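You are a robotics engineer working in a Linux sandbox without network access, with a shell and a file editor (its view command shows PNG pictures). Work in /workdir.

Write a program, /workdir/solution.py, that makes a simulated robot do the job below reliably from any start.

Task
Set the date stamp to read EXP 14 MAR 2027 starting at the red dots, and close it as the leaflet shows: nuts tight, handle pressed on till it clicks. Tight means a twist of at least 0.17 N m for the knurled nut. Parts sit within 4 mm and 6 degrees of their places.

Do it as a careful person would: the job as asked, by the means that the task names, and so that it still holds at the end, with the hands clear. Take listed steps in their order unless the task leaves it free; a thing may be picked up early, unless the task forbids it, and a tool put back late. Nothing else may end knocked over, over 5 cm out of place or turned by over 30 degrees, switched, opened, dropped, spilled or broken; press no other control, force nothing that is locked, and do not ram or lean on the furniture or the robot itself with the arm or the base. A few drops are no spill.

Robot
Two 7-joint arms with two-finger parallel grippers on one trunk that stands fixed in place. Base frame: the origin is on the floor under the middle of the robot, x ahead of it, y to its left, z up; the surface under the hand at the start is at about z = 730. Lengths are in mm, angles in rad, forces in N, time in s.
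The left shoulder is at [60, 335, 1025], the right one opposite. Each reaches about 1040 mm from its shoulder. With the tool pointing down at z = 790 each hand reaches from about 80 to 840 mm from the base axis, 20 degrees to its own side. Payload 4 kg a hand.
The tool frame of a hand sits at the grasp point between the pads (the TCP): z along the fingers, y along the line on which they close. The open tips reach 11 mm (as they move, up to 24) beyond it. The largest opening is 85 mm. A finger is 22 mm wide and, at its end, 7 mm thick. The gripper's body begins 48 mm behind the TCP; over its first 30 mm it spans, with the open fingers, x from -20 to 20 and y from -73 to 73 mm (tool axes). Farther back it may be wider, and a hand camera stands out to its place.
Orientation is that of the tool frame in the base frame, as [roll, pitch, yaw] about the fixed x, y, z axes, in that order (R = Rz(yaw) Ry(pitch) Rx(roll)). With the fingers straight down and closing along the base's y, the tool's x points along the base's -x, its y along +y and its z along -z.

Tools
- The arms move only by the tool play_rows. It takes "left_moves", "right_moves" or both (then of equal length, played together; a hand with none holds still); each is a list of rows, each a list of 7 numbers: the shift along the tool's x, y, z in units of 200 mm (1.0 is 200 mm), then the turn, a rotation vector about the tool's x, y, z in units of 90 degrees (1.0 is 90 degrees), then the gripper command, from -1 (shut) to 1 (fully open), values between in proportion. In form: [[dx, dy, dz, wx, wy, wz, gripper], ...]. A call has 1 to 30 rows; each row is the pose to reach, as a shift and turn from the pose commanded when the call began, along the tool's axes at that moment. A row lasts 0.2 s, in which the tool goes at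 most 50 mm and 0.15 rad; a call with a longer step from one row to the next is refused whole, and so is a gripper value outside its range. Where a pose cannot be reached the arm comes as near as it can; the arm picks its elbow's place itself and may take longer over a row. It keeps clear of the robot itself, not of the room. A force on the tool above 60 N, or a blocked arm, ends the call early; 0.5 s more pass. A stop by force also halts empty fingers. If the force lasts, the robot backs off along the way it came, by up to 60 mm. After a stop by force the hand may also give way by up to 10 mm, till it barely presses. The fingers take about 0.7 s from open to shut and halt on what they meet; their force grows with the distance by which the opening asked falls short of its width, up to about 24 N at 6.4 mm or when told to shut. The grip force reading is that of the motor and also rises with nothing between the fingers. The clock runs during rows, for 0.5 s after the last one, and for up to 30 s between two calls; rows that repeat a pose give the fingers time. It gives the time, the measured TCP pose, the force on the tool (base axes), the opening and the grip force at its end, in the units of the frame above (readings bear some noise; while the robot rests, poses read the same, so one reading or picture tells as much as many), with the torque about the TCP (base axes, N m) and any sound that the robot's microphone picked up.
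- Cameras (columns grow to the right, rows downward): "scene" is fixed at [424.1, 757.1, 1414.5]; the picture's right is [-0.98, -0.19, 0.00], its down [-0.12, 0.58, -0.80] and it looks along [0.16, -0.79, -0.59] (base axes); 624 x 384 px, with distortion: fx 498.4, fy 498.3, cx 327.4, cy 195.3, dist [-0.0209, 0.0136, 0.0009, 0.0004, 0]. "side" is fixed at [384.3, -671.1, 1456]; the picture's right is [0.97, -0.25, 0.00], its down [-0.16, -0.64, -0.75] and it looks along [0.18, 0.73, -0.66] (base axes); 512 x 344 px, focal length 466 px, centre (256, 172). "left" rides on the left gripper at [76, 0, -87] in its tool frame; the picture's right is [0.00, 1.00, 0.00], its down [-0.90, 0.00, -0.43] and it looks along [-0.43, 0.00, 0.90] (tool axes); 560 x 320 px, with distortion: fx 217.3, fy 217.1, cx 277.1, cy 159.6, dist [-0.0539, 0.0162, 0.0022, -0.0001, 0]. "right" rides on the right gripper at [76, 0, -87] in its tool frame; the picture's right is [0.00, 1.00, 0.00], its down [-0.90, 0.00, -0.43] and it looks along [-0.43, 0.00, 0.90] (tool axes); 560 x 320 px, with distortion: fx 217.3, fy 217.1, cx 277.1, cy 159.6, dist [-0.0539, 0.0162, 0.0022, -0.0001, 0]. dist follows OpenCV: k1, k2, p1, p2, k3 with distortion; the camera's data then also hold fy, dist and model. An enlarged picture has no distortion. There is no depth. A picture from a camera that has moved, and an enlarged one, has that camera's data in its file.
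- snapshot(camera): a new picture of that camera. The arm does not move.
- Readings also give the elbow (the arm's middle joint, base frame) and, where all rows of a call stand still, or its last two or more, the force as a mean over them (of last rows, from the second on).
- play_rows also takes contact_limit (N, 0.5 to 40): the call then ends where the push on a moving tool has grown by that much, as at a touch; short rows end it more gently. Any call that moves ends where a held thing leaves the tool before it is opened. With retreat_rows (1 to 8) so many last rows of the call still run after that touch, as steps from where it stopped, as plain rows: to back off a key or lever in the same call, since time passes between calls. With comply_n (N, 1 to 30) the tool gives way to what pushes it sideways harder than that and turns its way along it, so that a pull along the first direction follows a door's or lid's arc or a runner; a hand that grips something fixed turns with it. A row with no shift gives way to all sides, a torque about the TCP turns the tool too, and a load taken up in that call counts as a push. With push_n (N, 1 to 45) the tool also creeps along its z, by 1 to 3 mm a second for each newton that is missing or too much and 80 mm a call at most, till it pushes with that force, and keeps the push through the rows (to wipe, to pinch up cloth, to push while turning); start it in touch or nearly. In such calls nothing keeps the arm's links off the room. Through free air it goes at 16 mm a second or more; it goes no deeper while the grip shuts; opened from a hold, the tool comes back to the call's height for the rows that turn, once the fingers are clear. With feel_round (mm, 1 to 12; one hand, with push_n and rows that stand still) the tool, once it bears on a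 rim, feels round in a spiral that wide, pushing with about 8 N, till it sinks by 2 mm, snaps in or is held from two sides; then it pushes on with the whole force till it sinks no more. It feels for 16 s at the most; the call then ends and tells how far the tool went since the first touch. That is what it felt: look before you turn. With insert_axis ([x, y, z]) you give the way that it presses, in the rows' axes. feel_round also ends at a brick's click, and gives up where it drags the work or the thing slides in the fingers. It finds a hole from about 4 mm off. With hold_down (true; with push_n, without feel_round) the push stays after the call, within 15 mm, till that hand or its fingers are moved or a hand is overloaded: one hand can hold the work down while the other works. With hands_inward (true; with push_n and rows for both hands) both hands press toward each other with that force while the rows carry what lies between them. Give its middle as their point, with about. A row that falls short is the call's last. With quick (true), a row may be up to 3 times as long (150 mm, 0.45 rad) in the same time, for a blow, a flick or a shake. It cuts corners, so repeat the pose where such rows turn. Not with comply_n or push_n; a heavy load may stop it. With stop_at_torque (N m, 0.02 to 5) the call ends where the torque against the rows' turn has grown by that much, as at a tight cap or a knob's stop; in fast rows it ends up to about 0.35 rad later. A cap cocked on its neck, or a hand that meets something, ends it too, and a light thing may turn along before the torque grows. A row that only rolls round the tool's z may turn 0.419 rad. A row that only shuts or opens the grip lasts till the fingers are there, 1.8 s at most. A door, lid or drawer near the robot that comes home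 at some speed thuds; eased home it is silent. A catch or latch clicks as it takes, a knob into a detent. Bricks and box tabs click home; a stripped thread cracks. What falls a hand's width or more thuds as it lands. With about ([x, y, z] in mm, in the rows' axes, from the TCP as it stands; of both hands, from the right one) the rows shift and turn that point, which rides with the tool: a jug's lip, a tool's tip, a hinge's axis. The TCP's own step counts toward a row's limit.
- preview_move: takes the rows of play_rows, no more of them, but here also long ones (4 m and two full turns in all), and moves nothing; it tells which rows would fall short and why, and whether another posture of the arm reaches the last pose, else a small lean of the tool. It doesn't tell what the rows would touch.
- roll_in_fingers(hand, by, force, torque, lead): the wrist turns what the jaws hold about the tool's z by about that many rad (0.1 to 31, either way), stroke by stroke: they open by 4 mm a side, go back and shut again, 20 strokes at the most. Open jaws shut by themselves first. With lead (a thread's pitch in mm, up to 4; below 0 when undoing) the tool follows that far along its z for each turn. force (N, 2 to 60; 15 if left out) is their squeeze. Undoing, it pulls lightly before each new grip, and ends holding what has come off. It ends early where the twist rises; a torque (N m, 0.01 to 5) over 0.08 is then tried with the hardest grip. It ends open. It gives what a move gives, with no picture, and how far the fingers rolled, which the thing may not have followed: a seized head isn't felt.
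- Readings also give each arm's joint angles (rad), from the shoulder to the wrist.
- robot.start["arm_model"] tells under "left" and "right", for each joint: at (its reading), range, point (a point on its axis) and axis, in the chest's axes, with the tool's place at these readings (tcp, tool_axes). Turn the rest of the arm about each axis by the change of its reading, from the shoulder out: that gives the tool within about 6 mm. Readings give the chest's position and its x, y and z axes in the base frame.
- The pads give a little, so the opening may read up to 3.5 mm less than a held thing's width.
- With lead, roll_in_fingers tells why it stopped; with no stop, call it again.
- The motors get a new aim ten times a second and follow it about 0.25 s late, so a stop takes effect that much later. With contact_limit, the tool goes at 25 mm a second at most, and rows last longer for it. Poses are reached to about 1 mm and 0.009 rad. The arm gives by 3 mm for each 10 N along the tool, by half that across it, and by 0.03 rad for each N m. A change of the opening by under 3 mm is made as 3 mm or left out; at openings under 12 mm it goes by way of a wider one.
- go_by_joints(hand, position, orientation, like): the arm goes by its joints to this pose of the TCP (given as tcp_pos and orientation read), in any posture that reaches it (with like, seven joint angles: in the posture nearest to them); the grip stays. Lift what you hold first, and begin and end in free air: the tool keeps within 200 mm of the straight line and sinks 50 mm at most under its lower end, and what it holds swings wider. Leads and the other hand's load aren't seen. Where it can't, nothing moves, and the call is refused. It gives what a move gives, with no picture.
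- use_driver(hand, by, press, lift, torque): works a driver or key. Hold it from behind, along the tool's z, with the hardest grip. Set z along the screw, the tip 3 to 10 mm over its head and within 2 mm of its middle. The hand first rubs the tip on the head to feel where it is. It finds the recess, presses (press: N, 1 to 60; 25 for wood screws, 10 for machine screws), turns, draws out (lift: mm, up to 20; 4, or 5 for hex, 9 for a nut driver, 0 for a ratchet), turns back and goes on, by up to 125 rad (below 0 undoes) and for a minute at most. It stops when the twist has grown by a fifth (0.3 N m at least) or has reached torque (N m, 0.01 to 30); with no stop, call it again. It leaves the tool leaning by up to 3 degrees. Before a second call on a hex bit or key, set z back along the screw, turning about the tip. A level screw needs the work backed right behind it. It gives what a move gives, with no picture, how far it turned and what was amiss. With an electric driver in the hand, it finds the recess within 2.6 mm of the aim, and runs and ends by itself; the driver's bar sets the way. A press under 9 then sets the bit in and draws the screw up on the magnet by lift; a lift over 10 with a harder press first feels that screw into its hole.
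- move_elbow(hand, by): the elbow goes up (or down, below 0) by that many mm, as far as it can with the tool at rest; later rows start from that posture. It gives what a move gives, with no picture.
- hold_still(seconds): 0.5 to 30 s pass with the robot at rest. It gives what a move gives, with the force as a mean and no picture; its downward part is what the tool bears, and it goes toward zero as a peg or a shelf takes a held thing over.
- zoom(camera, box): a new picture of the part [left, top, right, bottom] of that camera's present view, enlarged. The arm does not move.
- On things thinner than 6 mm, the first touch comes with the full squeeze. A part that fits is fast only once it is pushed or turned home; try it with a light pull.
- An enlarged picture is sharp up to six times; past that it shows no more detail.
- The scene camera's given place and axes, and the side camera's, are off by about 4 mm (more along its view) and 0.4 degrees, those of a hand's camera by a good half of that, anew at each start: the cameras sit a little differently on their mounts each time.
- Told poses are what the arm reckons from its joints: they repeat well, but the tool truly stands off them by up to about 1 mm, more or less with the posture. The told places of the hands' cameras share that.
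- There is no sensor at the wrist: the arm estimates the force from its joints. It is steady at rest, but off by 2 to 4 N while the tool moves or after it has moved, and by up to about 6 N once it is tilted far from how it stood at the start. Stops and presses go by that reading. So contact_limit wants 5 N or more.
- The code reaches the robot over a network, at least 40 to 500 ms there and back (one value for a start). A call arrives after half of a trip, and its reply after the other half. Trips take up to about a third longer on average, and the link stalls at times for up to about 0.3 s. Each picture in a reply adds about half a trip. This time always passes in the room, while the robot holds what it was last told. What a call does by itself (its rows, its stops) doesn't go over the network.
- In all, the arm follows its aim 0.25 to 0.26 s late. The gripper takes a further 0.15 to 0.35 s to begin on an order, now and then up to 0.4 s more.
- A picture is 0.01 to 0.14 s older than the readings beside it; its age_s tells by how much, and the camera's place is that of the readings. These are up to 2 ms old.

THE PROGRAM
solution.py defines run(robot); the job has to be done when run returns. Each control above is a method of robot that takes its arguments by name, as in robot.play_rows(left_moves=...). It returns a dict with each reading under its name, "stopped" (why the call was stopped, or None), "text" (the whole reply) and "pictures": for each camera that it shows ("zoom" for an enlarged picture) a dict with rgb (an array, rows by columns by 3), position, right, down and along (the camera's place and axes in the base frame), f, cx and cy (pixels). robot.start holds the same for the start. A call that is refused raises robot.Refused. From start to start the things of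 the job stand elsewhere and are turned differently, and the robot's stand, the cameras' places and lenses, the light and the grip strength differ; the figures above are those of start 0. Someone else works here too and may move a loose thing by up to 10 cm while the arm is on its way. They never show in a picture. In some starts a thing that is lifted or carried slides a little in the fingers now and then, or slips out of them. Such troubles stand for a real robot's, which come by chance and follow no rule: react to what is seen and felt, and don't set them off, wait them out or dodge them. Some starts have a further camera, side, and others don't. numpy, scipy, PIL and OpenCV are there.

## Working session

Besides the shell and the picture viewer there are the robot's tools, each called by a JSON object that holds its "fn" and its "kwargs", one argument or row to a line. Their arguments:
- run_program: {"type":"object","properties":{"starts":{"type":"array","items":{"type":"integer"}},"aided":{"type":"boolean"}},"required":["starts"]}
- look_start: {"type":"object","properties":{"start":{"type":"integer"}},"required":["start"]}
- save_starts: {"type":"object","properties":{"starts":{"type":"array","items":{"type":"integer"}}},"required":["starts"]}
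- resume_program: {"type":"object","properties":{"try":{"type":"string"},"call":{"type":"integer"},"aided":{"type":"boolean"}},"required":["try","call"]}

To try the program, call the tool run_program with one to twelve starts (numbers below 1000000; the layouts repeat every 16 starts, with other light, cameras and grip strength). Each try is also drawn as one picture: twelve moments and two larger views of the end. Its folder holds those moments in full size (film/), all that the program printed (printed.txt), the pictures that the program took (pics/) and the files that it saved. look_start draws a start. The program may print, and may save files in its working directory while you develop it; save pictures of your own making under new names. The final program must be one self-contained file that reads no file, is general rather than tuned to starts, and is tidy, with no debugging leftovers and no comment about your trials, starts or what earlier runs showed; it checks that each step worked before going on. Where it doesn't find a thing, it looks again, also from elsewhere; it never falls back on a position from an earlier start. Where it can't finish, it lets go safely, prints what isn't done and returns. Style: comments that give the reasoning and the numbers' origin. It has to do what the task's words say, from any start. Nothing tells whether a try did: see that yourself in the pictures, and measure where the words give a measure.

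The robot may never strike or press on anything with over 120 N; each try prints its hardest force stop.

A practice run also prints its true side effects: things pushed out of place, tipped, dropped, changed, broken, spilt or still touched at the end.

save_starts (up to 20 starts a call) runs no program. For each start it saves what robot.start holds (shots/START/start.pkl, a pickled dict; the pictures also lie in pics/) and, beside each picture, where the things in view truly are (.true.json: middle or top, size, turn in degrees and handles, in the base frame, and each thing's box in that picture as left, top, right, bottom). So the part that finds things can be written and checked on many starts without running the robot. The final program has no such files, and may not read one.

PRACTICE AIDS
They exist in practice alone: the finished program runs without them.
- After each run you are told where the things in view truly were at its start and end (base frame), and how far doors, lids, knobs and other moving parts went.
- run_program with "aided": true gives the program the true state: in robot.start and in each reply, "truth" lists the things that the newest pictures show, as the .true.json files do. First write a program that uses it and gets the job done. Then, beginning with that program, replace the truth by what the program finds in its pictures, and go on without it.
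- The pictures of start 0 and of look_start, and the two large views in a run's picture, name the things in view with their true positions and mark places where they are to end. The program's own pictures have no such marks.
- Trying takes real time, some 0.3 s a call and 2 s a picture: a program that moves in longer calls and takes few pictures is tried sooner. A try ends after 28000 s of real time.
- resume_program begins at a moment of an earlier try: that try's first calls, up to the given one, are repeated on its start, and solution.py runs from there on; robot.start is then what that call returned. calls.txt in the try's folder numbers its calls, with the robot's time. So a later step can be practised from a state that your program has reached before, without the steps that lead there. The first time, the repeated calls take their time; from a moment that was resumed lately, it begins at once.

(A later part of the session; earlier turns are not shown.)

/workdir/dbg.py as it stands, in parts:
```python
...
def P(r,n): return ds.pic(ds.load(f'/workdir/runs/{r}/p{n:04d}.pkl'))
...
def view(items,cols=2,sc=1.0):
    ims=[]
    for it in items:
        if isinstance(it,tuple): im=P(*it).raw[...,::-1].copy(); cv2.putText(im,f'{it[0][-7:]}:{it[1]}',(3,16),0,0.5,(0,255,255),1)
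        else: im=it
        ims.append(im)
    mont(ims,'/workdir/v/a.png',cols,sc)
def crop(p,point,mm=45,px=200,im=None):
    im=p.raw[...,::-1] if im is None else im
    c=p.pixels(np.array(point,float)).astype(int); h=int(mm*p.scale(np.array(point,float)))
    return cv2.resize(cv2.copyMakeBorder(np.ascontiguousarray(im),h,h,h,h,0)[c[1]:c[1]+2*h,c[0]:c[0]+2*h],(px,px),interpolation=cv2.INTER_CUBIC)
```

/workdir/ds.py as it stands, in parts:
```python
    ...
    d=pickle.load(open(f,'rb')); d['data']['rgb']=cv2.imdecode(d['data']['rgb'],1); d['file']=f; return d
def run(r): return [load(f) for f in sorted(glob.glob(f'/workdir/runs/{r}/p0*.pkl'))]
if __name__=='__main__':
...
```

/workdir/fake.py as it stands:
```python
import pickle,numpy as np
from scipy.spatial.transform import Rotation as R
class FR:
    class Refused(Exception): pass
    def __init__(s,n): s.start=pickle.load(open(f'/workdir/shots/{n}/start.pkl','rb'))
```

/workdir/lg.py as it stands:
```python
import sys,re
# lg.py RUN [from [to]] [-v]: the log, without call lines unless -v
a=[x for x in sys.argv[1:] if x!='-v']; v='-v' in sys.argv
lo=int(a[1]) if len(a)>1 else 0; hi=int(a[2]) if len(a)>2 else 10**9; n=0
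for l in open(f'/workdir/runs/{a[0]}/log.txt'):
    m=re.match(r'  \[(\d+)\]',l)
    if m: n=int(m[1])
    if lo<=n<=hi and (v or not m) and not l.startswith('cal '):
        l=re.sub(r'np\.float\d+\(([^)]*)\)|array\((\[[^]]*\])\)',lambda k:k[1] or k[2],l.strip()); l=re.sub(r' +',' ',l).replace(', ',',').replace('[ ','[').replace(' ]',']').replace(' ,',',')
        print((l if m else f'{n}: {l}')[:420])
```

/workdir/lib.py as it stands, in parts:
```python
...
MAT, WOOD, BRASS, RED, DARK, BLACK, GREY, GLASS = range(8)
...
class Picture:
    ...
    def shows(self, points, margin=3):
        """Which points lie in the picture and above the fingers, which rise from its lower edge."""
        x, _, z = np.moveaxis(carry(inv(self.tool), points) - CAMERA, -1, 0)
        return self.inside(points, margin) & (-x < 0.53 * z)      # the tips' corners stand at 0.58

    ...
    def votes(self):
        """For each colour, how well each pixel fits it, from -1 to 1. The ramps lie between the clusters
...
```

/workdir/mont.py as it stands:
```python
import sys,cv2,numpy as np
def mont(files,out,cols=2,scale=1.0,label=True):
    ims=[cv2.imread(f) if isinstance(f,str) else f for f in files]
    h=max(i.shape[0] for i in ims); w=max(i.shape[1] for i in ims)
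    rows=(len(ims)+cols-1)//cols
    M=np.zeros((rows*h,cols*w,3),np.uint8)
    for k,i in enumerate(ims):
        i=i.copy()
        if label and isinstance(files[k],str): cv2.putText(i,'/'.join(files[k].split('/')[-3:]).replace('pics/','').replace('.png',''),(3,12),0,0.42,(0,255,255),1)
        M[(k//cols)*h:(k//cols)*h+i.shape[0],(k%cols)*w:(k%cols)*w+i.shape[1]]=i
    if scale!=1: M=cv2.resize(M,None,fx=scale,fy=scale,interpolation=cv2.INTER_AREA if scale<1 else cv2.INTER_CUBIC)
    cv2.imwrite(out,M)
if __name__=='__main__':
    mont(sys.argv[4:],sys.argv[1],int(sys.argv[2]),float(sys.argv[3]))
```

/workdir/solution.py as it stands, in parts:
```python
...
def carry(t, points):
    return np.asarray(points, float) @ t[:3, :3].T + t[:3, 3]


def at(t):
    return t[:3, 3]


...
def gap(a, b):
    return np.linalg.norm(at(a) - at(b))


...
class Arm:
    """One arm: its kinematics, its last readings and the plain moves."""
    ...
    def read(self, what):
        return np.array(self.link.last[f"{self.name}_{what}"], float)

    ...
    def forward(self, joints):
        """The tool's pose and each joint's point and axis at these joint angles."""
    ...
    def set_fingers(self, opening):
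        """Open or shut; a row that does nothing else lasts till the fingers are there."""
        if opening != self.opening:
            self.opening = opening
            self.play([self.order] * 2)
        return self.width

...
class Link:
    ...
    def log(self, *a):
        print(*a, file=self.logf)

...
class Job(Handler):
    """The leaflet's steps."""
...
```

```bash
cd /workdir && cat > expd.py <<'E'


_swing, _attempt = Arm.swing, Job.attempt
_state = dict(rng=None, armed=False)


def attempt(self, step):
    if _state["rng"] is None:
        _state["rng"] = np.random.default_rng(int(self.link.robot.start["pictures"]["scene"]["rgb"].sum()) % 100000 + SEED)
    _state["armed"] = _state["rng"].random() < (P_BLOCK if len(self.fitted) < 8 else P_OTHER)
    return _attempt(self, step)


def swing(self, goal, joints, halvings=2):
    rng = _state["rng"]
    if self.held and _state["armed"] and gap(goal, self.now) > 55 and rng.random() < 0.7:
        _state["armed"] = False
        q0 = self.read("joint angles")
        f = min(1, rng.uniform(0.1, 1.15))
        q = q0 + f * (joints - q0)
        _swing(self, self.forward(q)[0] if f < 1 else goal, q)
        name = self.held.kind.name
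        print("forced", name, carry(self.now, at(self.held.pose)).round().astype(int).tolist())
        self.link.log("FORCED", name, round(f, 2))
        self.set_fingers(min(85, self.grasp.width + 14))
        self.set_fingers(0)
    return _swing(self, goal, joints, halvings)


Arm.swing, Job.attempt = swing, attempt
SEED, P_BLOCK, P_OTHER = 0, 0.3, 0.6
E
python3 build.py expd.py && tail -c 300 solution.py; cat build.py
```

```text
pose)).round().astype(int).tolist())
        self.link.log("FORCED", name, round(f, 2))
        self.set_fingers(min(85, self.grasp.width + 14))
        self.set_fingers(0)
    return _swing(self, goal, joints, halvings)


Arm.swing, Job.attempt = swing, attempt
SEED, P_BLOCK, P_OTHER = 0, 0.3, 0.6
import glob,sys,re
final='final' in sys.argv
src=''.join(open(f).read() for f in sorted(glob.glob('/workdir/src/[0-9]*.py')))
if final:
    src=re.sub(r'#DBG<\n.*?#DBG>\n','',src,flags=re.S)
    src=''.join(l for l in src.splitlines(True) if not l.rstrip().endswith('#DBG'))
open('/workdir/lib.py','w').write(src)
extra=[a for a in sys.argv[1:] if a.endswith('.py')]
for e in extra: src+='\n'+open(e).read()
open('/workdir/solution.py','w').write(src.rstrip()+'\n')
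```

{"fn": "run_program", "kwargs": {
  "starts": [64,65,67,69,71,73,76,79],
  "aided": true
}}

```text
start 64: the program ran to its end; ended at 1307 s after 798 calls; force stops 0; side effects: none; picture: runs/030_start64/film.png
truly, at the start (base frame, mm): expiry type block middle [659.0, -268.0, 758.0], turned -38.0 degrees; figure one type block middle [650.0, -100.0, 758.0], turned -10.0 degrees; figure four type block middle [553.0, -260.0, 758.0], turned 112.0 degrees; march type block middle [508.0, -7.0, 758.0], turned -164.0 degrees; figure two type block middle [707.0, -149.0, 758.0], turned -24.0 degrees; figure zero type block middle [497.0, 248.0, 758.0], turned 35.0 degrees; figure two type block middle [631.0, 81.0, 758.0], turned 61.0 degrees; figure seven type block middle [750.0, 313.0, 758.0], turned -7.0 degrees; brass wedge middle [665.0, 285.0, 756.0], turned 176.0 degrees; clear back plate middle [772.0, 55.0, 755.0], turned 102.0 degrees; knurled nut middle [794.0, 320.0, 748.0], turned 83.0 degrees; knurled nut middle [797.0, 214.0, 748.0], turned -61.0 degrees; stamp handle middle [757.0, -116.0, 757.0], turned 86.0 degrees; may type block middle [555.0, -140.0, 758.0], turned -95.0 degrees; figure three type block middle [645.0, -215.0, 758.0], turned -90.0 degrees
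truly, at the end (base frame, mm): expiry type block middle [696.0, 90.0, 760.0], turned -90.0 degrees; figure one type block middle [695.0, 69.0, 760.0], turned -90.0 degrees; figure four type block middle [696.0, 55.0, 760.0], turned -90.0 degrees; march type block middle [696.0, 34.0, 760.0], turned -90.0 degrees; figure two type block middle [696.0, 13.0, 760.0], turned -90.0 degrees; figure zero type block middle [535.0, -35.0, 758.0], turned -90.0 degrees; figure two type block middle [696.0, -11.0, 756.0], turned 161.0 degrees; figure seven type block middle [750.0, 313.0, 758.0], turned -7.0 degrees; brass wedge middle [665.0, 285.0, 756.0], turned 176.0 degrees; clear back plate middle [772.0, 55.0, 755.0], turned 102.0 degrees; knurled nut middle [794.0, 320.0, 748.0], turned 83.0 degrees; knurled nut middle [797.0, 214.0, 748.0], turned -61.0 degrees; stamp handle middle [757.0, -116.0, 757.0], turned 86.0 degrees
forced 2 [696, 11, 812]
Setback: the 2 left the fingers.
Setback: the tipped block cannot be taken where it is.
Setback: the tipped block cannot be taken where it is.
Setback: the 0 does not go into its place.
Setback: the 0 does not go into its place.
Setback: the 0 does not go into its place.
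Setback: the 0 does not go into its place.
Setback: the 0 left the fingers.
Setback: the 0 does not go into its place.
Setback: the 0 does not go into its place.
Setback: the 0 does not go into its place.
Setback: the 0 does not go into its place.
Stopped: ten tries did not do it. Not done: the block 0, the block 2, the block 7, the wedge, the plate, the first nut, the second nut, tightening the nuts, the handle.

start 65: the program ran to its end; ended at 2250 s after 1165 calls; force stops 0; side effects: none; picture: runs/030_start65/film.png
truly, at the start (base frame, mm): expiry type block middle [622.0, -56.0, 758.0], turned -158.0 degrees; figure one type block middle [623.0, 222.0, 758.0], turned 58.0 degrees; figure four type block middle [782.0, 224.0, 758.0], turned -84.0 degrees; march type block middle [571.0, 200.0, 758.0], turned -47.0 degrees; figure two type block middle [742.0, -30.0, 758.0], turned -9.0 degrees; figure zero type block middle [607.0, 23.0, 758.0], turned -148.0 degrees; figure two type block middle [613.0, 74.0, 758.0], turned 50.0 degrees; figure seven type block middle [559.0, 280.0, 758.0], turned 32.0 degrees; brass wedge middle [511.0, 125.0, 756.0], turned 118.0 degrees; clear back plate middle [790.0, 75.0, 755.0], turned -90.0 degrees; knurled nut middle [709.0, 316.0, 748.0], turned -179.0 degrees; knurled nut middle [745.0, 245.0, 748.0], turned -90.0 degrees; stamp handle middle [703.0, -163.0, 757.0], turned -149.0 degrees; figure five type block middle [565.0, 110.0, 758.0], turned -87.0 degrees; may type block middle [555.0, -90.0, 758.0], turned -95.0 degrees; figure three type block middle [645.0, -165.0, 758.0], turned -90.0 degrees
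truly, at the end (base frame, mm): expiry type block middle [695.0, 138.0, 760.0], turned -90.0 degrees; figure one type block middle [695.0, 117.0, 760.0], turned -90.0 degrees; figure four type block middle [695.0, 103.0, 760.0], turned -90.0 degrees; march type block middle [695.0, 82.0, 760.0], turned -90.0 degrees; figure two type block middle [694.0, 33.0, 760.0], turned -90.0 degrees; figure zero type block middle [694.0, 47.0, 760.0], turned -90.0 degrees; figure two type block middle [694.0, 61.0, 760.0], turned -90.0 degrees; figure seven type block middle [694.0, 19.0, 760.0], turned -90.0 degrees; brass wedge middle [694.0, 4.0, 763.0], turned -90.0 degrees; clear back plate middle [694.0, 74.0, 790.0], turned -90.0 degrees; knurled nut middle [763.0, 192.0, 748.0], turned 22.0 degrees; knurled nut middle [696.0, 168.0, 794.0], turned -101.0 degrees; stamp handle middle [703.0, -163.0, 757.0], turned -149.0 degrees
forced EXP [695, 140, 811]
Setback: the EXP left the fingers.
forced 1 [695, 119, 811]
Setback: the 1 left the fingers.
forced 0 [668, 35, 812]
Setback: the 0 left the fingers.
Setback: the tipped block cannot be taken where it is.
forced nut [732, 191, 817]
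Setback: the nut left the fingers.
Setback: the nut has moved.
Setback: the nut cannot be taken where it is.
Setback: the nut cannot be taken where it is.
Setback: the nut has moved.
Setback: the nut is not where it was.
Setback: the nut cannot be taken where it is.
Setback: the nut is not where it was.
Setback: the nut cannot be taken where it is.
Setback: the nut is not where it was.
Stopped: ten tries did not do it. Not done: the second nut, tightening the nuts, the handle.

start 67: the program ran to its end; ended at 1993 s after 834 calls; force stops 0; side effects: none; picture: runs/030_start67/film.png
truly, at the start (base frame, mm): expiry type block middle [729.0, 51.0, 758.0], turned 104.0 degrees; figure one type block middle [282.0, -59.0, 758.0], turned 49.0 degrees; figure four type block middle [437.0, -98.0, 758.0], turned -46.0 degrees; march type block middle [327.0, -146.0, 758.0], turned -154.0 degrees; figure two type block middle [696.0, -10.0, 758.0], turned -46.0 degrees; figure zero type block middle [633.0, -17.0, 758.0], turned 145.0 degrees; figure two type block middle [437.0, 32.0, 758.0], turned 137.0 degrees; figure seven type block middle [608.0, -140.0, 758.0], turned -121.0 degrees; brass wedge middle [640.0, -82.0, 756.0], turned -54.0 degrees; clear back plate middle [598.0, 123.0, 755.0], turned 171.0 degrees; knurled nut middle [327.0, 168.0, 748.0], turned 86.0 degrees; knurled nut middle [397.0, 56.0, 748.0], turned 75.0 degrees; stamp handle middle [755.0, 144.0, 757.0], turned 87.0 degrees; leaflet middle [575.0, 284.0, 875.0], turned 0.0 degrees; figure five type block middle [540.0, -85.0, 758.0], turned 3.0 degrees; stamp frame middle [575.0, 45.0, 772.0], turned 0.0 degrees
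truly, at the end (base frame, mm): expiry type block middle [512.0, 46.0, 760.0], turned 0.0 degrees; figure one type block middle [533.0, 45.0, 760.0], turned 0.0 degrees; figure four type block middle [547.0, 45.0, 760.0], turned 0.0 degrees; march type block middle [568.0, 45.0, 760.0], turned 0.0 degrees; figure two type block middle [589.0, 45.0, 760.0], turned 0.0 degrees; figure zero type block middle [603.0, 44.0, 760.0], turned 0.0 degrees; figure two type block middle [617.0, 45.0, 760.0], turned 0.0 degrees; figure seven type block middle [631.0, 44.0, 760.0], turned 0.0 degrees; brass wedge middle [646.0, 45.0, 763.0], turned 180.0 degrees; clear back plate middle [575.0, 45.0, 790.0], turned -1.0 degrees; knurled nut middle [669.0, 44.0, 793.0], turned 148.0 degrees; knurled nut middle [481.0, 45.0, 794.0], turned 103.0 degrees; stamp handle middle [575.0, 45.0, 822.0], turned -145.0 degrees; leaflet middle [575.0, 284.0, 875.0], turned 0.0 degrees; door lever middle [-12.0, 572.0, 1021.0], turned to -0.0 degrees (shut 0.0, open 40.0)
truly, parts that move: door lever turns from 0 (shut) to 40 (open) degrees: -0 at the start, -0 to -0 on the way, -0 at the end
forced 0 [602, 45, 811]
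Setback: the 0 left the fingers.
forced 2 [543, 63, 838]
Setback: the 2 left the fingers.
Setback: the tipped block cannot be taken where it is.
Setback: the tipped block cannot be taken where it is.
forced plate [584, 64, 827]
Setback: the plate left the fingers.
forced nut [514, 79, 819]
Setback: the nut left the fingers.
forced handle [762, 147, 884]
Setback: the handle left the fingers.
Setback: the handle left the fingers.
Setback: the handle left the fingers.
The stamp is set to EXP 14 MAR 2027 and closed.

start 69: the program ran to its end; ended at 1469 s after 720 calls; force stops 0; side effects: none; picture: runs/030_start69/film.png
truly, at the start (base frame, mm): expiry type block middle [605.0, 16.0, 758.0], turned -95.0 degrees; figure one type block middle [717.0, 120.0, 758.0], turned 144.0 degrees; figure four type block middle [651.0, -42.0, 758.0], turned -161.0 degrees; march type block middle [608.0, 208.0, 758.0], turned 74.0 degrees; figure two type block middle [498.0, -310.0, 758.0], turned -131.0 degrees; figure zero type block middle [715.0, -179.0, 758.0], turned -107.0 degrees; figure two type block middle [628.0, 67.0, 758.0], turned 89.0 degrees; figure seven type block middle [512.0, -15.0, 758.0], turned 167.0 degrees; brass wedge middle [497.0, -266.0, 756.0], turned 54.0 degrees; clear back plate middle [790.0, -25.0, 755.0], turned -90.0 degrees; knurled nut middle [725.0, 274.0, 748.0], turned 64.0 degrees; knurled nut middle [736.0, 173.0, 748.0], turned 25.0 degrees; stamp handle middle [711.0, -239.0, 757.0], turned 56.0 degrees; may type block middle [555.0, -190.0, 758.0], turned -95.0 degrees; figure five type block middle [565.0, 10.0, 758.0], turned -87.0 degrees; figure three type block middle [645.0, -265.0, 758.0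], turned -90.0 degrees
truly, at the end (base frame, mm): expiry type block middle [695.0, 38.0, 760.0], turned -90.0 degrees; figure one type block middle [695.0, 17.0, 760.0], turned -90.0 degrees; figure four type block middle [695.0, 3.0, 760.0], turned -90.0 degrees; march type block middle [695.0, -18.0, 760.0], turned -90.0 degrees; figure two type block middle [696.0, -67.0, 760.0], turned -90.0 degrees; figure zero type block middle [696.0, -53.0, 760.0], turned -90.0 degrees; figure two type block middle [695.0, -39.0, 760.0], turned -89.0 degrees; figure seven type block middle [696.0, -81.0, 760.0], turned -90.0 degrees; brass wedge middle [695.0, -97.0, 763.0], turned 90.0 degrees; clear back plate middle [772.0, -23.0, 756.0], turned -91.0 degrees; knurled nut middle [725.0, 274.0, 748.0], turned 64.0 degrees; knurled nut middle [736.0, 173.0, 748.0], turned 25.0 degrees; stamp handle middle [711.0, -239.0, 757.0], turned 56.0 degrees
forced 2 [695, -39, 811]
Setback: the 2 left the fingers.
forced 0 [696, -56, 814]
Setback: the 0 left the fingers.
Setback: the wedge does not go into its place.
Setback: the wedge left the fingers.
Setback: the plate is not where it was.
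Setback: the plate is not where it was.
Setback: the plate is not where it was.
forced plate [733, -22, 822]
Setback: the plate left the fingers.
Stopped: no plate was found. Not done: the plate, the first nut, the second nut, tightening the nuts, the handle.

start 71: the program ran to its end; ended at 2025 s after 824 calls; force stops 0; side effects: none; picture: runs/030_start71/film.png
truly, at the start (base frame, mm): expiry type block middle [500.0, -111.0, 758.0], turned -58.0 degrees; figure one type block middle [614.0, 44.0, 758.0], turned -41.0 degrees; figure four type block middle [798.0, 136.0, 758.0], turned -38.0 degrees; march type block middle [595.0, 133.0, 758.0], turned -9.0 degrees; figure two type block middle [743.0, -169.0, 758.0], turned -2.0 degrees; figure zero type block middle [704.0, -157.0, 758.0], turned -179.0 degrees; figure two type block middle [499.0, 33.0, 758.0], turned 38.0 degrees; figure seven type block middle [639.0, 141.0, 758.0], turned -20.0 degrees; brass wedge middle [654.0, 214.0, 756.0], turned 50.0 degrees; clear back plate middle [790.0, -25.0, 755.0], turned -90.0 degrees; knurled nut middle [724.0, 222.0, 748.0], turned 75.0 degrees; knurled nut middle [748.0, 71.0, 748.0], turned -7.0 degrees; stamp handle middle [751.0, -260.0, 757.0], turned 124.0 degrees; may type block middle [555.0, -190.0, 758.0], turned -95.0 degrees; figure five type block middle [565.0, 10.0, 758.0], turned -87.0 degrees; figure three type block middle [645.0, -265.0, 758.0], turned -90.0 degrees
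truly, at the end (base frame, mm): expiry type block middle [696.0, 39.0, 760.0], turned -90.0 degrees; figure one type block middle [695.0, 18.0, 760.0], turned -90.0 degrees; figure four type block middle [695.0, 4.0, 760.0], turned -90.0 degrees; march type block middle [695.0, -18.0, 760.0], turned -90.0 degrees; figure two type block middle [695.0, -39.0, 760.0], turned -90.0 degrees; figure zero type block middle [696.0, -53.0, 760.0], turned -90.0 degrees; figure two type block middle [696.0, -67.0, 760.0], turned -90.0 degrees; figure seven type block middle [696.0, -81.0, 760.0], turned -90.0 degrees; brass wedge middle [695.0, -95.0, 763.0], turned -90.0 degrees; clear back plate middle [696.0, -25.0, 790.0], turned -90.0 degrees; knurled nut middle [696.0, -118.0, 793.0], turned 8.0 degrees; knurled nut middle [696.0, 70.0, 794.0], turned -32.0 degrees; stamp handle middle [696.0, -25.0, 822.0], turned 176.0 degrees
forced EXP [682, 22, 808]
Setback: the EXP left the fingers.
forced MAR [695, -17, 810]
Setback: the MAR left the fingers.
forced 2 [569, -2, 829]
Setback: the 2 left the fingers.
forced 7 [600, 69, 835]
Setback: the 7 left the fingers.
Setback: the wedge has slid in the fingers.
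forced nut [695, 69, 843]
Setback: the nut left the fingers.
forced handle [754, -260, 944]
Setback: the handle left the fingers.
The stamp is set to EXP 14 MAR 2027 and closed.

start 73: the program ran to its end; ended at 1640 s after 965 calls; force stops 0; side effects: none; picture: runs/030_start73/film.png
truly, at the start (base frame, mm): expiry type block middle [651.0, -209.0, 758.0], turned 25.0 degrees; figure one type block middle [574.0, 73.0, 758.0], turned -59.0 degrees; figure four type block middle [711.0, -189.0, 758.0], turned 6.0 degrees; march type block middle [633.0, 217.0, 758.0], turned -165.0 degrees; figure two type block middle [526.0, -201.0, 758.0], turned -42.0 degrees; figure zero type block middle [537.0, -7.0, 758.0], turned -63.0 degrees; figure two type block middle [707.0, 229.0, 758.0], turned 100.0 degrees; figure seven type block middle [585.0, 342.0, 758.0], turned 79.0 degrees; brass wedge middle [728.0, -126.0, 756.0], turned -178.0 degrees; clear back plate middle [774.0, 75.0, 755.0], turned -89.0 degrees; knurled nut middle [727.0, 361.0, 748.0], turned 153.0 degrees; knurled nut middle [718.0, 300.0, 748.0], turned -120.0 degrees; stamp handle middle [779.0, -140.0, 757.0], turned -132.0 degrees; may type block middle [555.0, -90.0, 758.0], turned -95.0 degrees; figure three type block middle [645.0, -165.0, 758.0], turned -90.0 degrees; figure five type block middle [565.0, 110.0, 758.0], turned -87.0 degrees
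truly, at the end (base frame, mm): expiry type block middle [695.0, 140.0, 760.0], turned -90.0 degrees; figure one type block middle [696.0, 119.0, 760.0], turned -90.0 degrees; figure four type block middle [695.0, 105.0, 760.0], turned -90.0 degrees; march type block middle [696.0, 84.0, 760.0], turned -90.0 degrees; figure two type block middle [696.0, 63.0, 760.0], turned -90.0 degrees; figure zero type block middle [696.0, 48.0, 760.0], turned -91.0 degrees; figure two type block middle [695.0, 34.0, 760.0], turned -91.0 degrees; figure seven type block middle [696.0, 20.0, 760.0], turned -90.0 degrees; brass wedge middle [712.0, -81.0, 753.0], turned 156.0 degrees; clear back plate middle [774.0, 75.0, 755.0], turned -89.0 degrees; knurled nut middle [727.0, 361.0, 748.0], turned 153.0 degrees; knurled nut middle [718.0, 300.0, 748.0], turned -120.0 degrees; stamp handle middle [779.0, -140.0, 757.0], turned -132.0 degrees
Setback: the 2 left the fingers.
Setback: the tipped block has moved.
forced wedge [701, -46, 843]
Setback: the wedge left the fingers.
Setback: the wedge is not between the pads as it should be.
Setback: the wedge is not between the pads as it should be.
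Setback: the wedge is not between the pads as it should be.
Setback: the wedge is not between the pads as it should be.
Setback: the wedge is not where it was.
Setback: the wedge is not where it was.
Stopped: no wedge was found. Not done: the wedge, the plate, the first nut, the second nut, tightening the nuts, the handle.

start 76: the program ran to its end; ended at 1695 s after 713 calls; force stops 0; side effects: stamp handle on the floor; picture: runs/030_start76/film.png
truly, at the start (base frame, mm): expiry type block middle [669.0, -75.0, 758.0], turned -38.0 degrees; figure one type block middle [347.0, -9.0, 758.0], turned 160.0 degrees; figure four type block middle [465.0, 12.0, 758.0], turned -79.0 degrees; march type block middle [651.0, -124.0, 758.0], turned -137.0 degrees; figure two type block middle [884.0, 68.0, 758.0], turned -46.0 degrees; figure zero type block middle [512.0, -175.0, 758.0], turned -35.0 degrees; figure two type block middle [445.0, 88.0, 758.0], turned -31.0 degrees; figure seven type block middle [373.0, -118.0, 758.0], turned 34.0 degrees; brass wedge middle [834.0, -100.0, 756.0], turned 155.0 degrees; clear back plate middle [625.0, 90.0, 755.0], turned 0.0 degrees; knurled nut middle [367.0, 120.0, 748.0], turned -59.0 degrees; knurled nut middle [394.0, 47.0, 748.0], turned -175.0 degrees; stamp handle middle [853.0, 24.0, 757.0], turned 159.0 degrees; leaflet middle [625.0, 234.0, 875.0], turned 0.0 degrees; figure five type block middle [590.0, -135.0, 758.0], turned 3.0 degrees; stamp frame middle [625.0, -5.0, 772.0], turned 0.0 degrees
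truly, at the end (base frame, mm): expiry type block middle [562.0, -5.0, 760.0], turned 0.0 degrees; figure one type block middle [583.0, -5.0, 760.0], turned 0.0 degrees; figure four type block middle [597.0, -5.0, 760.0], turned 0.0 degrees; march type block middle [618.0, -5.0, 760.0], turned 0.0 degrees; figure two type block middle [667.0, -5.0, 760.0], turned -1.0 degrees; figure zero type block middle [653.0, -5.0, 760.0], turned 0.0 degrees; figure two type block middle [639.0, -5.0, 760.0], turned 0.0 degrees; figure seven type block middle [681.0, -6.0, 760.0], turned 0.0 degrees; brass wedge middle [696.0, -5.0, 763.0], turned 180.0 degrees; clear back plate middle [626.0, -5.0, 790.0], turned -1.0 degrees; knurled nut middle [720.0, -5.0, 793.0], turned -83.0 degrees; knurled nut middle [532.0, -4.0, 794.0], turned -135.0 degrees; stamp handle middle [323.0, -1042.0, 15.0], turned 153.0 degrees
forced 4 [541, 11, 834]
Setback: the 4 left the fingers.
Setback: the tipped block cannot be taken where it is.
forced handle [528, -99, 845]
Setback: the handle left the fingers.
forced plate [625, 3, 830]
Setback: the plate left the fingers.
forced handle [404, -164, 826]
Setback: the handle left the fingers.
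Stopped: no handle was found. Not done: the handle.

start 79: the program ran to its end; ended at 1765 s after 751 calls; force stops 0; side effects: none; picture: runs/030_start79/film.png
truly, at the start (base frame, mm): expiry type block middle [637.0, -37.0, 758.0], turned 102.0 degrees; figure one type block middle [753.0, 320.0, 758.0], turned 128.0 degrees; figure four type block middle [534.0, 194.0, 758.0], turned 54.0 degrees; march type block middle [803.0, 168.0, 758.0], turned 56.0 degrees; figure two type block middle [610.0, -179.0, 758.0], turned -6.0 degrees; figure zero type block middle [511.0, -49.0, 758.0], turned -46.0 degrees; figure two type block middle [603.0, 134.0, 758.0], turned 172.0 degrees; figure seven type block middle [589.0, 253.0, 758.0], turned -57.0 degrees; brass wedge middle [650.0, 27.0, 756.0], turned -133.0 degrees; clear back plate middle [790.0, 25.0, 755.0], turned -90.0 degrees; knurled nut middle [717.0, 176.0, 748.0], turned 86.0 degrees; knurled nut middle [745.0, 88.0, 748.0], turned -165.0 degrees; stamp handle middle [739.0, -115.0, 757.0], turned 135.0 degrees; may type block middle [555.0, -140.0, 758.0], turned -95.0 degrees; figure three type block middle [645.0, -215.0, 758.0], turned -90.0 degrees; figure five type block middle [565.0, 60.0, 758.0], turned -87.0 degrees
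truly, at the end (base frame, mm): expiry type block middle [695.0, 88.0, 760.0], turned -90.0 degrees; figure one type block middle [695.0, 67.0, 760.0], turned -90.0 degrees; figure four type block middle [695.0, 53.0, 760.0], turned -90.0 degrees; march type block middle [695.0, 32.0, 760.0], turned -90.0 degrees; figure two type block middle [695.0, -17.0, 760.0], turned -90.0 degrees; figure zero type block middle [694.0, -3.0, 760.0], turned -90.0 degrees; figure two type block middle [694.0, 11.0, 760.0], turned -90.0 degrees; figure seven type block middle [695.0, -31.0, 760.0], turned -90.0 degrees; brass wedge middle [694.0, -46.0, 763.0], turned -90.0 degrees; clear back plate middle [695.0, 25.0, 790.0], turned -91.0 degrees; knurled nut middle [695.0, -70.0, 793.0], turned 15.0 degrees; knurled nut middle [696.0, 118.0, 794.0], turned -147.0 degrees; stamp handle middle [695.0, 25.0, 822.0], turned -100.0 degrees
forced 4 [655, 112, 814]
Setback: the 4 left the fingers.
forced 0 [646, -5, 813]
Setback: the 0 left the fingers.
Setback: the tipped block is not where it was.
forced plate [711, 28, 828]
Setback: the plate left the fingers.
Setback: the plate left the fingers.
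forced nut [627, -29, 818]
Setback: the nut left the fingers.
Setback: the handle left the fingers.
forced handle [658, -51, 840]
Setback: the handle left the fingers.
The stamp is set to EXP 14 MAR 2027 and closed.
```

```bash
cd /workdir && python3 build.py && grep -n "== done [89]" runs/030_start69/log.txt; python3 lg.py 030_start69 330 | cut -c1-170 | awk '/wedge/{f=1} f' | head -70
```

```text
480:== done 8 at call 365
637:== done 9 at call 481
367: stock wedge[497,-266,758]/0:0.95
372: views ([496.7,-266.,755.4],0,0.95) ([496.7,-266.,755.4],0,0.95) ([496.8,-266.,755.4],0,0.95)
372: flat [497.1 -265.7 757.6]
372: pick wedge right [497.1 -265.7 757.6] [493.8 -270.1 784.1] [54. 0.] 38.0 [5.5 0. 26.5] 0.57
375: seen ([0.65,0.67,0.],0.15,0.99)
378: seen ([0.38,0.62,0.],0.14,1.0)
384: held ([-1.97,-0.,-0.],[0.,0.,0.],0.72)
385: local [-1.01 1.2 0.] 0.82
390: seat [-0.31 0.78 16.8] [0 0 0]
394: seat [-0.91 0.68 16.7] [0. -0.9 0.]
398: seat [-0.31 0.18 16.4] [0. 0.9 0.]
402: seat [-0.02 0.18 16.2] [0. -1.7 0.]
406: seat [0.09 0.38 16.5] [0. 1.7 0.]
410: seat [-0.71 -0.22 16.2] [1.5 0. 0.]
414: seat [0.28 -0.02 16.] [1.5 -0.9 0.]
418: seat [-1.11 -0.02 16.1] [1.5 0.9 0.]
422: seat [0.38 -0.12 16.1] [1.5 -1.7 0.]
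426: seat [-1.00e-02 -2.00e-02 1.58e+01] [1.5 1.7 0.]
430: seat [-0.51 0.28 2.9] [-1.5 0. 0.]
431: follow 2.9
434: seat [-0.42 -0.02 2.7] [-1.5 -0.9 0.]
435: follow 2.7
438: seat [0.49 -0.22 2.9] [-1.5 0.9 0.]
439: follow 2.8
442: seat [0.38 0.88 2.8] [-1.5 -1.7 0.]
443: follow 2.7
446: seat [-0.31 -0.22 2.7] [-1.5 1.7 0.]
447: follow 2.6
448: MISSED the wedge does not go into its place
449: put [535.2 -65.2 757.6] [90. 0.]
450: MISSED the wedge left the fingers
458: stock 5[565,10,760]/0:0.97 MAY[555,-190,760]/0:0.97 wedge[562,-64,758]/0:0.83
460: stock 5[565,9,760]/0:0.99 wedge[562,-64,758]/0:0.98
460: pick wedge right [562.5 -64. 757.6] [562.3 -69.5 784.1] [88. 0.] 38.0 [5.5 0. 26.5] 0.57
463: seen ([0.22,1.29,0.],-0.01,1.0)
466: seen ([0.02,0.87,0.],0.13,1.0)
471: held ([1.25,-0.,0.],[0.,0.,0.],0.9)
472: local [-0.01 -0.35 0.] 0.88
477: seat [-0.26 -0.32 0.59] [0 0 0]
481: check ([0.15,-0.09,0.],0.88)
481: == done 9 at call 481
483: stock nut[735,172,750]/0:0.81
483: MISSED the plate is not where it was
491: stock nut[735,172,750]/0:0.84 plate[792,-75,749]/0:0.61
493: stock plate[790,-26,749]/0:0.91
493: MISSED the plate is not where it was
501: stock nut[735,172,750]/0:0.85 plate[790,-26,749]/0:0.95
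503: stock 5[566,9,760]/0:0.94
503: MISSED the plate is not where it was
511: stock nut[735,172,750]/0:0.85 plate[790,-25,749]/0:0.96
542: stock 3[645,-265,760]/0:0.97 MAY[555,-190,760]/0:0.97 5[565,9,760]/0:0.97 handle[710,-239,759]/84:0.83 nut[736,173,750]/0:0.83 nut[725,275,750]/0:0.88 plate[790,-25,
544: stock plate[792,-26,749]/0:0.93
548: views ([790.4,-24.8,746.9],0,0.64) ([790.5,-24.8,746.8],0,0.65) ([790.5,-24.9,746.8],0,0.65)
548: flat [790.1 -24.4 748.6]
548: pick plate right [790.1 -24.4 748.6] [782.1 -24.4 783.7] [0. 20.] 24.0 [0. 8. 35.1] 0.8
552: seen ([0.03,0.57,0.],-0.06,0.67)
555: seen ([-0.06,-2.53,0.],0.09,0.59)
560: FORCED plate 0.64
562: MISSED the plate left the fingers
570: stock 5[565,10,760]/0:0.96 handle[712,-238,759]/84:0.61 nut[735,172,750]/0:0.81
601: stock 3[645,-265,760]/0:0.96 MAY[555,-190,760]/0:0.97 5[565,9,760]/0:0.97 handle[710,-239,759]/84:0.84 nut[736,173,750]/0:0.81 nut[725,275,750]/0:0.87
630: stock 5[565,11,760]/0:0.96 3[645,-264,760]/0:0.95 MAY[555,-190,760]/0:0.95 handle[711,-239,759]/84:0.84 nut[736,173,750]/0:0.83 nut[725,275,750]/0:0.95
661: stock 3[645,-265,760]/0:0.96 MAY[555,-190,760]/0:0.97 5[565,10,760]/0:0.98 handle[710,-239,759]/84:0.86 nut[736,173,750]/0:0.84 nut[725,275,750]/0:0.86
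690: stock 5[565,11,760]/0:0.95 MAY[555,-189,760]/0:0.96 3[645,-264,760]/0:0.97 handle[713,-239,759]/84:0.66 nut[725,275,750]/0:0.93 nut[737,173,750]/0:0.89
719: stock 3[645,-265,760]/0:0.96 MAY[555,-191,760]/0:0.97 5[565,10,760]/0:0.97 handle[710,-239,759]/84:0.82 nut[736,173,750]/0:0.82 nut[725,274,750]/0:0.88
```

```bash
cd /workdir && cat > /tmp/v.py <<'E'
import sys; sys.path.insert(0,'/workdir')
from dbg import *
r='030_start69'; ims=[]
import glob
ns=[int(f[-8:-4]) for f in sorted(glob.glob(f'/workdir/runs/{r}/p0*.pkl'))]
print([n for n in ns if 480<n<602])
L=[483,503]+[n for n in ns if 562<n<602 and P(r,n).shows(np.array([[772,-23,750.],[772,40,750],[772,-80,750]])).all()][:1]
for n in L: ims.append(P(r,n).raw[...,::-1])
for n in L:
    p=P(r,n); ims.append(np.repeat(((p.votes[GLASS]+1)*127).astype(np.uint8)[...,None],3,2))
print(L); view(ims,3,0.75)
E
python3 /tmp/v.py
```

```text
[481, 483, 485, 487, 489, 491, 493, 495, 497, 499, 501, 503, 505, 507, 509, 511, 513, 515, 517, 519, 521, 523, 525, 527, 529, 531, 533, 535, 538, 540, 542, 544, 546, 548, 552, 555, 558, 564, 566, 568, 570, 572, 574, 576, 578, 580, 582, 584, 586, 588, 590, 592, 594, 597, 599, 601]
[483, 503, 564]
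```

View /workdir/v/a.png

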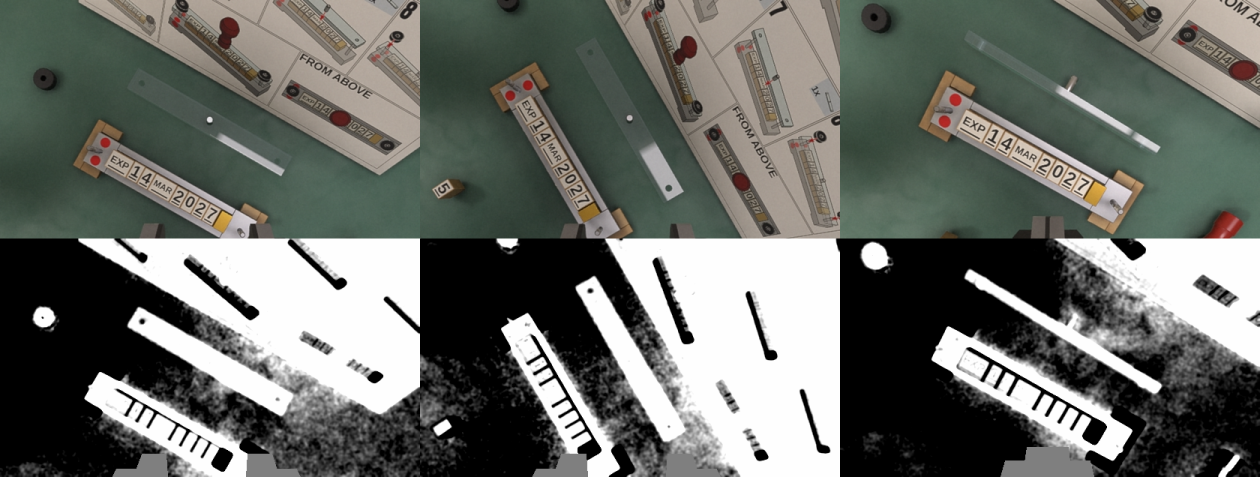

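```bash
cd /workdir && python3 lg.py 030_start64 | cut -c1-150 | awk '/FORCED/{f=1} f' | grep -vE "seat|local" | head -24; echo; python3 lg.py 030_start65 | cut -c1-170 | awk '/FORCED nut/{f=1} f' | head -30; echo; python3 lg.py 030_start73 | cut -c1-150 | awk '/FORCED wedge/{f=1} f' | head -24
```

```text
232: FORCED 2 1
234: MISSED the 2 left the fingers
242: stock 2[707,-148,760]/0:0.98 5[566,60,760]/0:0.96 handle[760,-115,759]/84:0.74 nut[797,214,750]/0:0.86 plate[773,55,748]/0:0.86
249: stray ('tipped block',[46.2,0.3,-6.],90,0.57)
257: views ([695.9,-22.,755.2],89,0.73) ([695.9,-22.1,755.2],88,0.72) ([696.5,-22.,754.7],90,0.7)
257: MISSED the tipped block cannot be taken where it is
265: stock 2[708,-148,760]/0:0.98 3[646,-213,760]/0:0.97 handle[757,-115,759]/84:0.83 nut[798,214,750]/0:0.81 tipped block[558,-138,760]/180:0.29 plat
272: stray ('tipped block',[46.5,0.1,-6.],90,0.58)
274: stock 2[708,-149,760]/0:0.99 3[646,-214,760]/0:0.99 handle[757,-116,759]/84:0.86
274: pick 2 right [707.8 -148.9 759.7] [705.5 -154. 785.7] [-114. 0.] 30.0 [-0. -5.5 26.] 0.89
278: seen ([-0.75,-0.92,0.],0.35,0.99)
281: seen ([-0.47,0.1,0.],-0.55,0.98)
284: put [555.3 -14.7 759.7] [180. 0.]
286: held ([0.3,0.17,0.],[0.,0.,0.],0.94)
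292: stock 5[565,59,760]/0:1.00 2[555,-15,760]/0:0.99
292: pick 2 left [555. -15.4 759.7] [555. -20.9 788.7] [90. 0.] 38.0 [5.5 0. 29.] 0.58
296: seen ([0.05,1.45,0.],-0.19,0.99)
299: seen ([-0.03,0.79,0.],0.02,0.99)
304: held ([-0.14,-0.22,0.],[0.,0.,0.],0.97)
311: slid [-1.23 0.13 0.6]
314: check ([-1.08,-0.08,0.],0.99)
314: == done 5 at call 314
322: views ([695.9,-21.8,755.5],90,0.69) ([695.9,-22.1,755.1],90,0.69) ([696.,-21.7,755.5],88,0.68)
322: MISSED the tipped block cannot be taken where it is

507: FORCED nut 0.38
509: MISSED the nut left the fingers
519: stock nut[763,193,750]/0:0.86
521: stock nut[763,193,750]/0:1.00
521: collar 0.28
521: pick nut left [763.2 192.7 749.6] [763.3 202.6 770.8] [90. 45.] 35.0 [9.9 0. -21.2] 0.54
525: seen ([-0.99,4.68,0.],-3.75,0.94)
528: seen ([0.,4.07,0.],4.65,0.78)
528: MISSED the nut has moved
537: stock nut[763,193,750]/0:0.88
539: stock nut[762,192,750]/0:0.94
547: views ([762.9,192.9,745.8],0,0.54) ([763.,193.1,745.4],0,0.53) ([763.,193.1,745.2],0,0.51)
547: collar 0.238
547: MISSED the nut cannot be taken where it is
555: stock nut[763,193,750]/0:0.89
585: stock 5[565,112,760]/0:0.99 3[646,-164,760]/0:0.98 MAY[555,-89,760]/0:0.98 handle[703,-161,759]/84:0.82 nut[763,194,750]/0:0.82
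587: stock nut[763,193,750]/0:0.94
593: views ([762.9,192.8,745.5],0,0.51) ([762.9,192.8,745.5],0,0.51) ([762.8,192.8,745.5],0,0.51)
593: collar 0.349
593: MISSED the nut cannot be taken where it is
601: stock nut[763,193,750]/0:0.88
631: stock 5[565,111,760]/0:0.98 3[646,-163,760]/0:0.98 MAY[556,-89,760]/0:0.98 handle[704,-161,759]/84:0.82 nut[763,193,750]/0:0.82
663: stock 3[645,-165,760]/0:0.94 MAY[555,-90,760]/0:0.95 5[565,110,760]/0:0.95 handle[703,-162,759]/84:0.79 nut[763,193,750]/0:0.76
665: stock nut[762,193,750]/0:0.95
672: views ([762.8,192.3,746.7],0,0.5) ([760.6,192.6,758.6],0,0.5) ([762.9,192.7,745.1],0,0.46)
672: flat [762.8 192.3 749.6]
672: collar 0.272
672: pick nut left [762.8 192.3 749.6] [761.1 202.1 770.8] [100. 45.] 35.0 [9.9 0. -21.2] 0.54
676: seen ([-1.57,4.8,0.],-6.51,0.96)
679: seen ([-0.73,3.69,0.],-2.88,0.78)

385: FORCED wedge 0.64
387: MISSED the wedge left the fingers
395: stock 5[566,110,759]/0:0.96 3[645,-165,759]/0:0.97 handle[780,-140,758]/84:0.74 wedge[713,-73,756]/0:0.47 plate[775,74,747]/0:0.88
397: stock wedge[714,-75,756]/0:0.90
397: pick wedge right [714.4 -75. 756.4] [709.4 -72.7 782.9] [-24. 0.] 38.0 [5.5 0. 26.5] 0.57
400: seen ([3.48,-1.66,0.],-0.2,0.76)
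403: seen ([1.97,0.14,0.],-0.02,0.78)
406: MISSED the wedge is not between the pads as it should be
415: stock 5[567,110,759]/0:0.96 3[646,-165,759]/0:0.97 handle[780,-140,758]/84:0.80 wedge[715,-75,756]/0:0.56 plate[775,75,747]/0:0.89
417: stock wedge[715,-79,756]/0:0.97
424: views ([714.9,-76.9,748.5],0,0.84) ([714.9,-76.8,748.4],0,0.79) ([714.9,-76.8,748.4],0,0.79)
424: pick wedge right [714.9 -76.9 748.5] [709.9 -74.6 775.] [-24. 0.] 38.0 [5.5 0. 26.5] 0.57
427: seen ([-0.73,0.07,0.],-0.31,0.87)
430: seen ([0.01,0.09,0.],0.33,0.76)
432: MISSED the wedge is not between the pads as it should be
441: stock 5[566,110,759]/0:0.96 MAY[556,-90,759]/0:0.95 3[646,-165,759]/0:0.97 handle[780,-140,758]/84:0.79 wedge[714,-76,756]/0:0.59 plate[775,74,74
472: stock 3[646,-165,759]/0:0.96 MAY[556,-90,759]/0:0.97 5[566,110,759]/0:0.96 handle[780,-140,758]/84:0.80 wedge[715,-76,753]/90:0.60 nut[719,299,74
474: stock wedge[713,-77,756]/0:0.96
480: views ([713.8,-79.4,747.8],0,0.85) ([713.8,-79.5,747.8],0,0.84) ([713.8,-79.5,747.8],0,0.83)
480: pick wedge right [713.8 -79.4 747.8] [708.8 -77.2 774.3] [-24. 0.] 38.0 [5.5 0. 26.5] 0.57
483: seen ([-1.09,0.27,0.],0.02,0.68)
486: seen ([-0.04,-0.04,0.],-0.11,0.57)
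488: MISSED the wedge is not between the pads as it should be
497: stock 5[566,109,759]/0:0.96 3[645,-165,759]/0:0.97 MAY[556,-90,759]/0:0.95 handle[779,-140,758]/84:0.79 wedge[714,-79,753]/90:0.62 plate[775,74,7
```

```bash
cd /workdir && cat > /tmp/v.py <<'E'
import sys; sys.path.insert(0,'/workdir')
from dbg import *
ims=[]
for r,c,ns,mm in (('030_start64',(696,-22,756),(245,247,249,255,257),55),('030_start65',(763,192,748),(521,525,528,543,547),35),('030_start73',(712,-81,753),(397,400,403,420,424),35)):
    import os
    for n in ns:
        while not os.path.exists(f'/workdir/runs/{r}/p{n:04d}.pkl'): n+=1
        ims.append(crop(P(r,n),c,mm,240))
view(ims,5)
E
python3 /tmp/v.py
```

```text
(no output)
```

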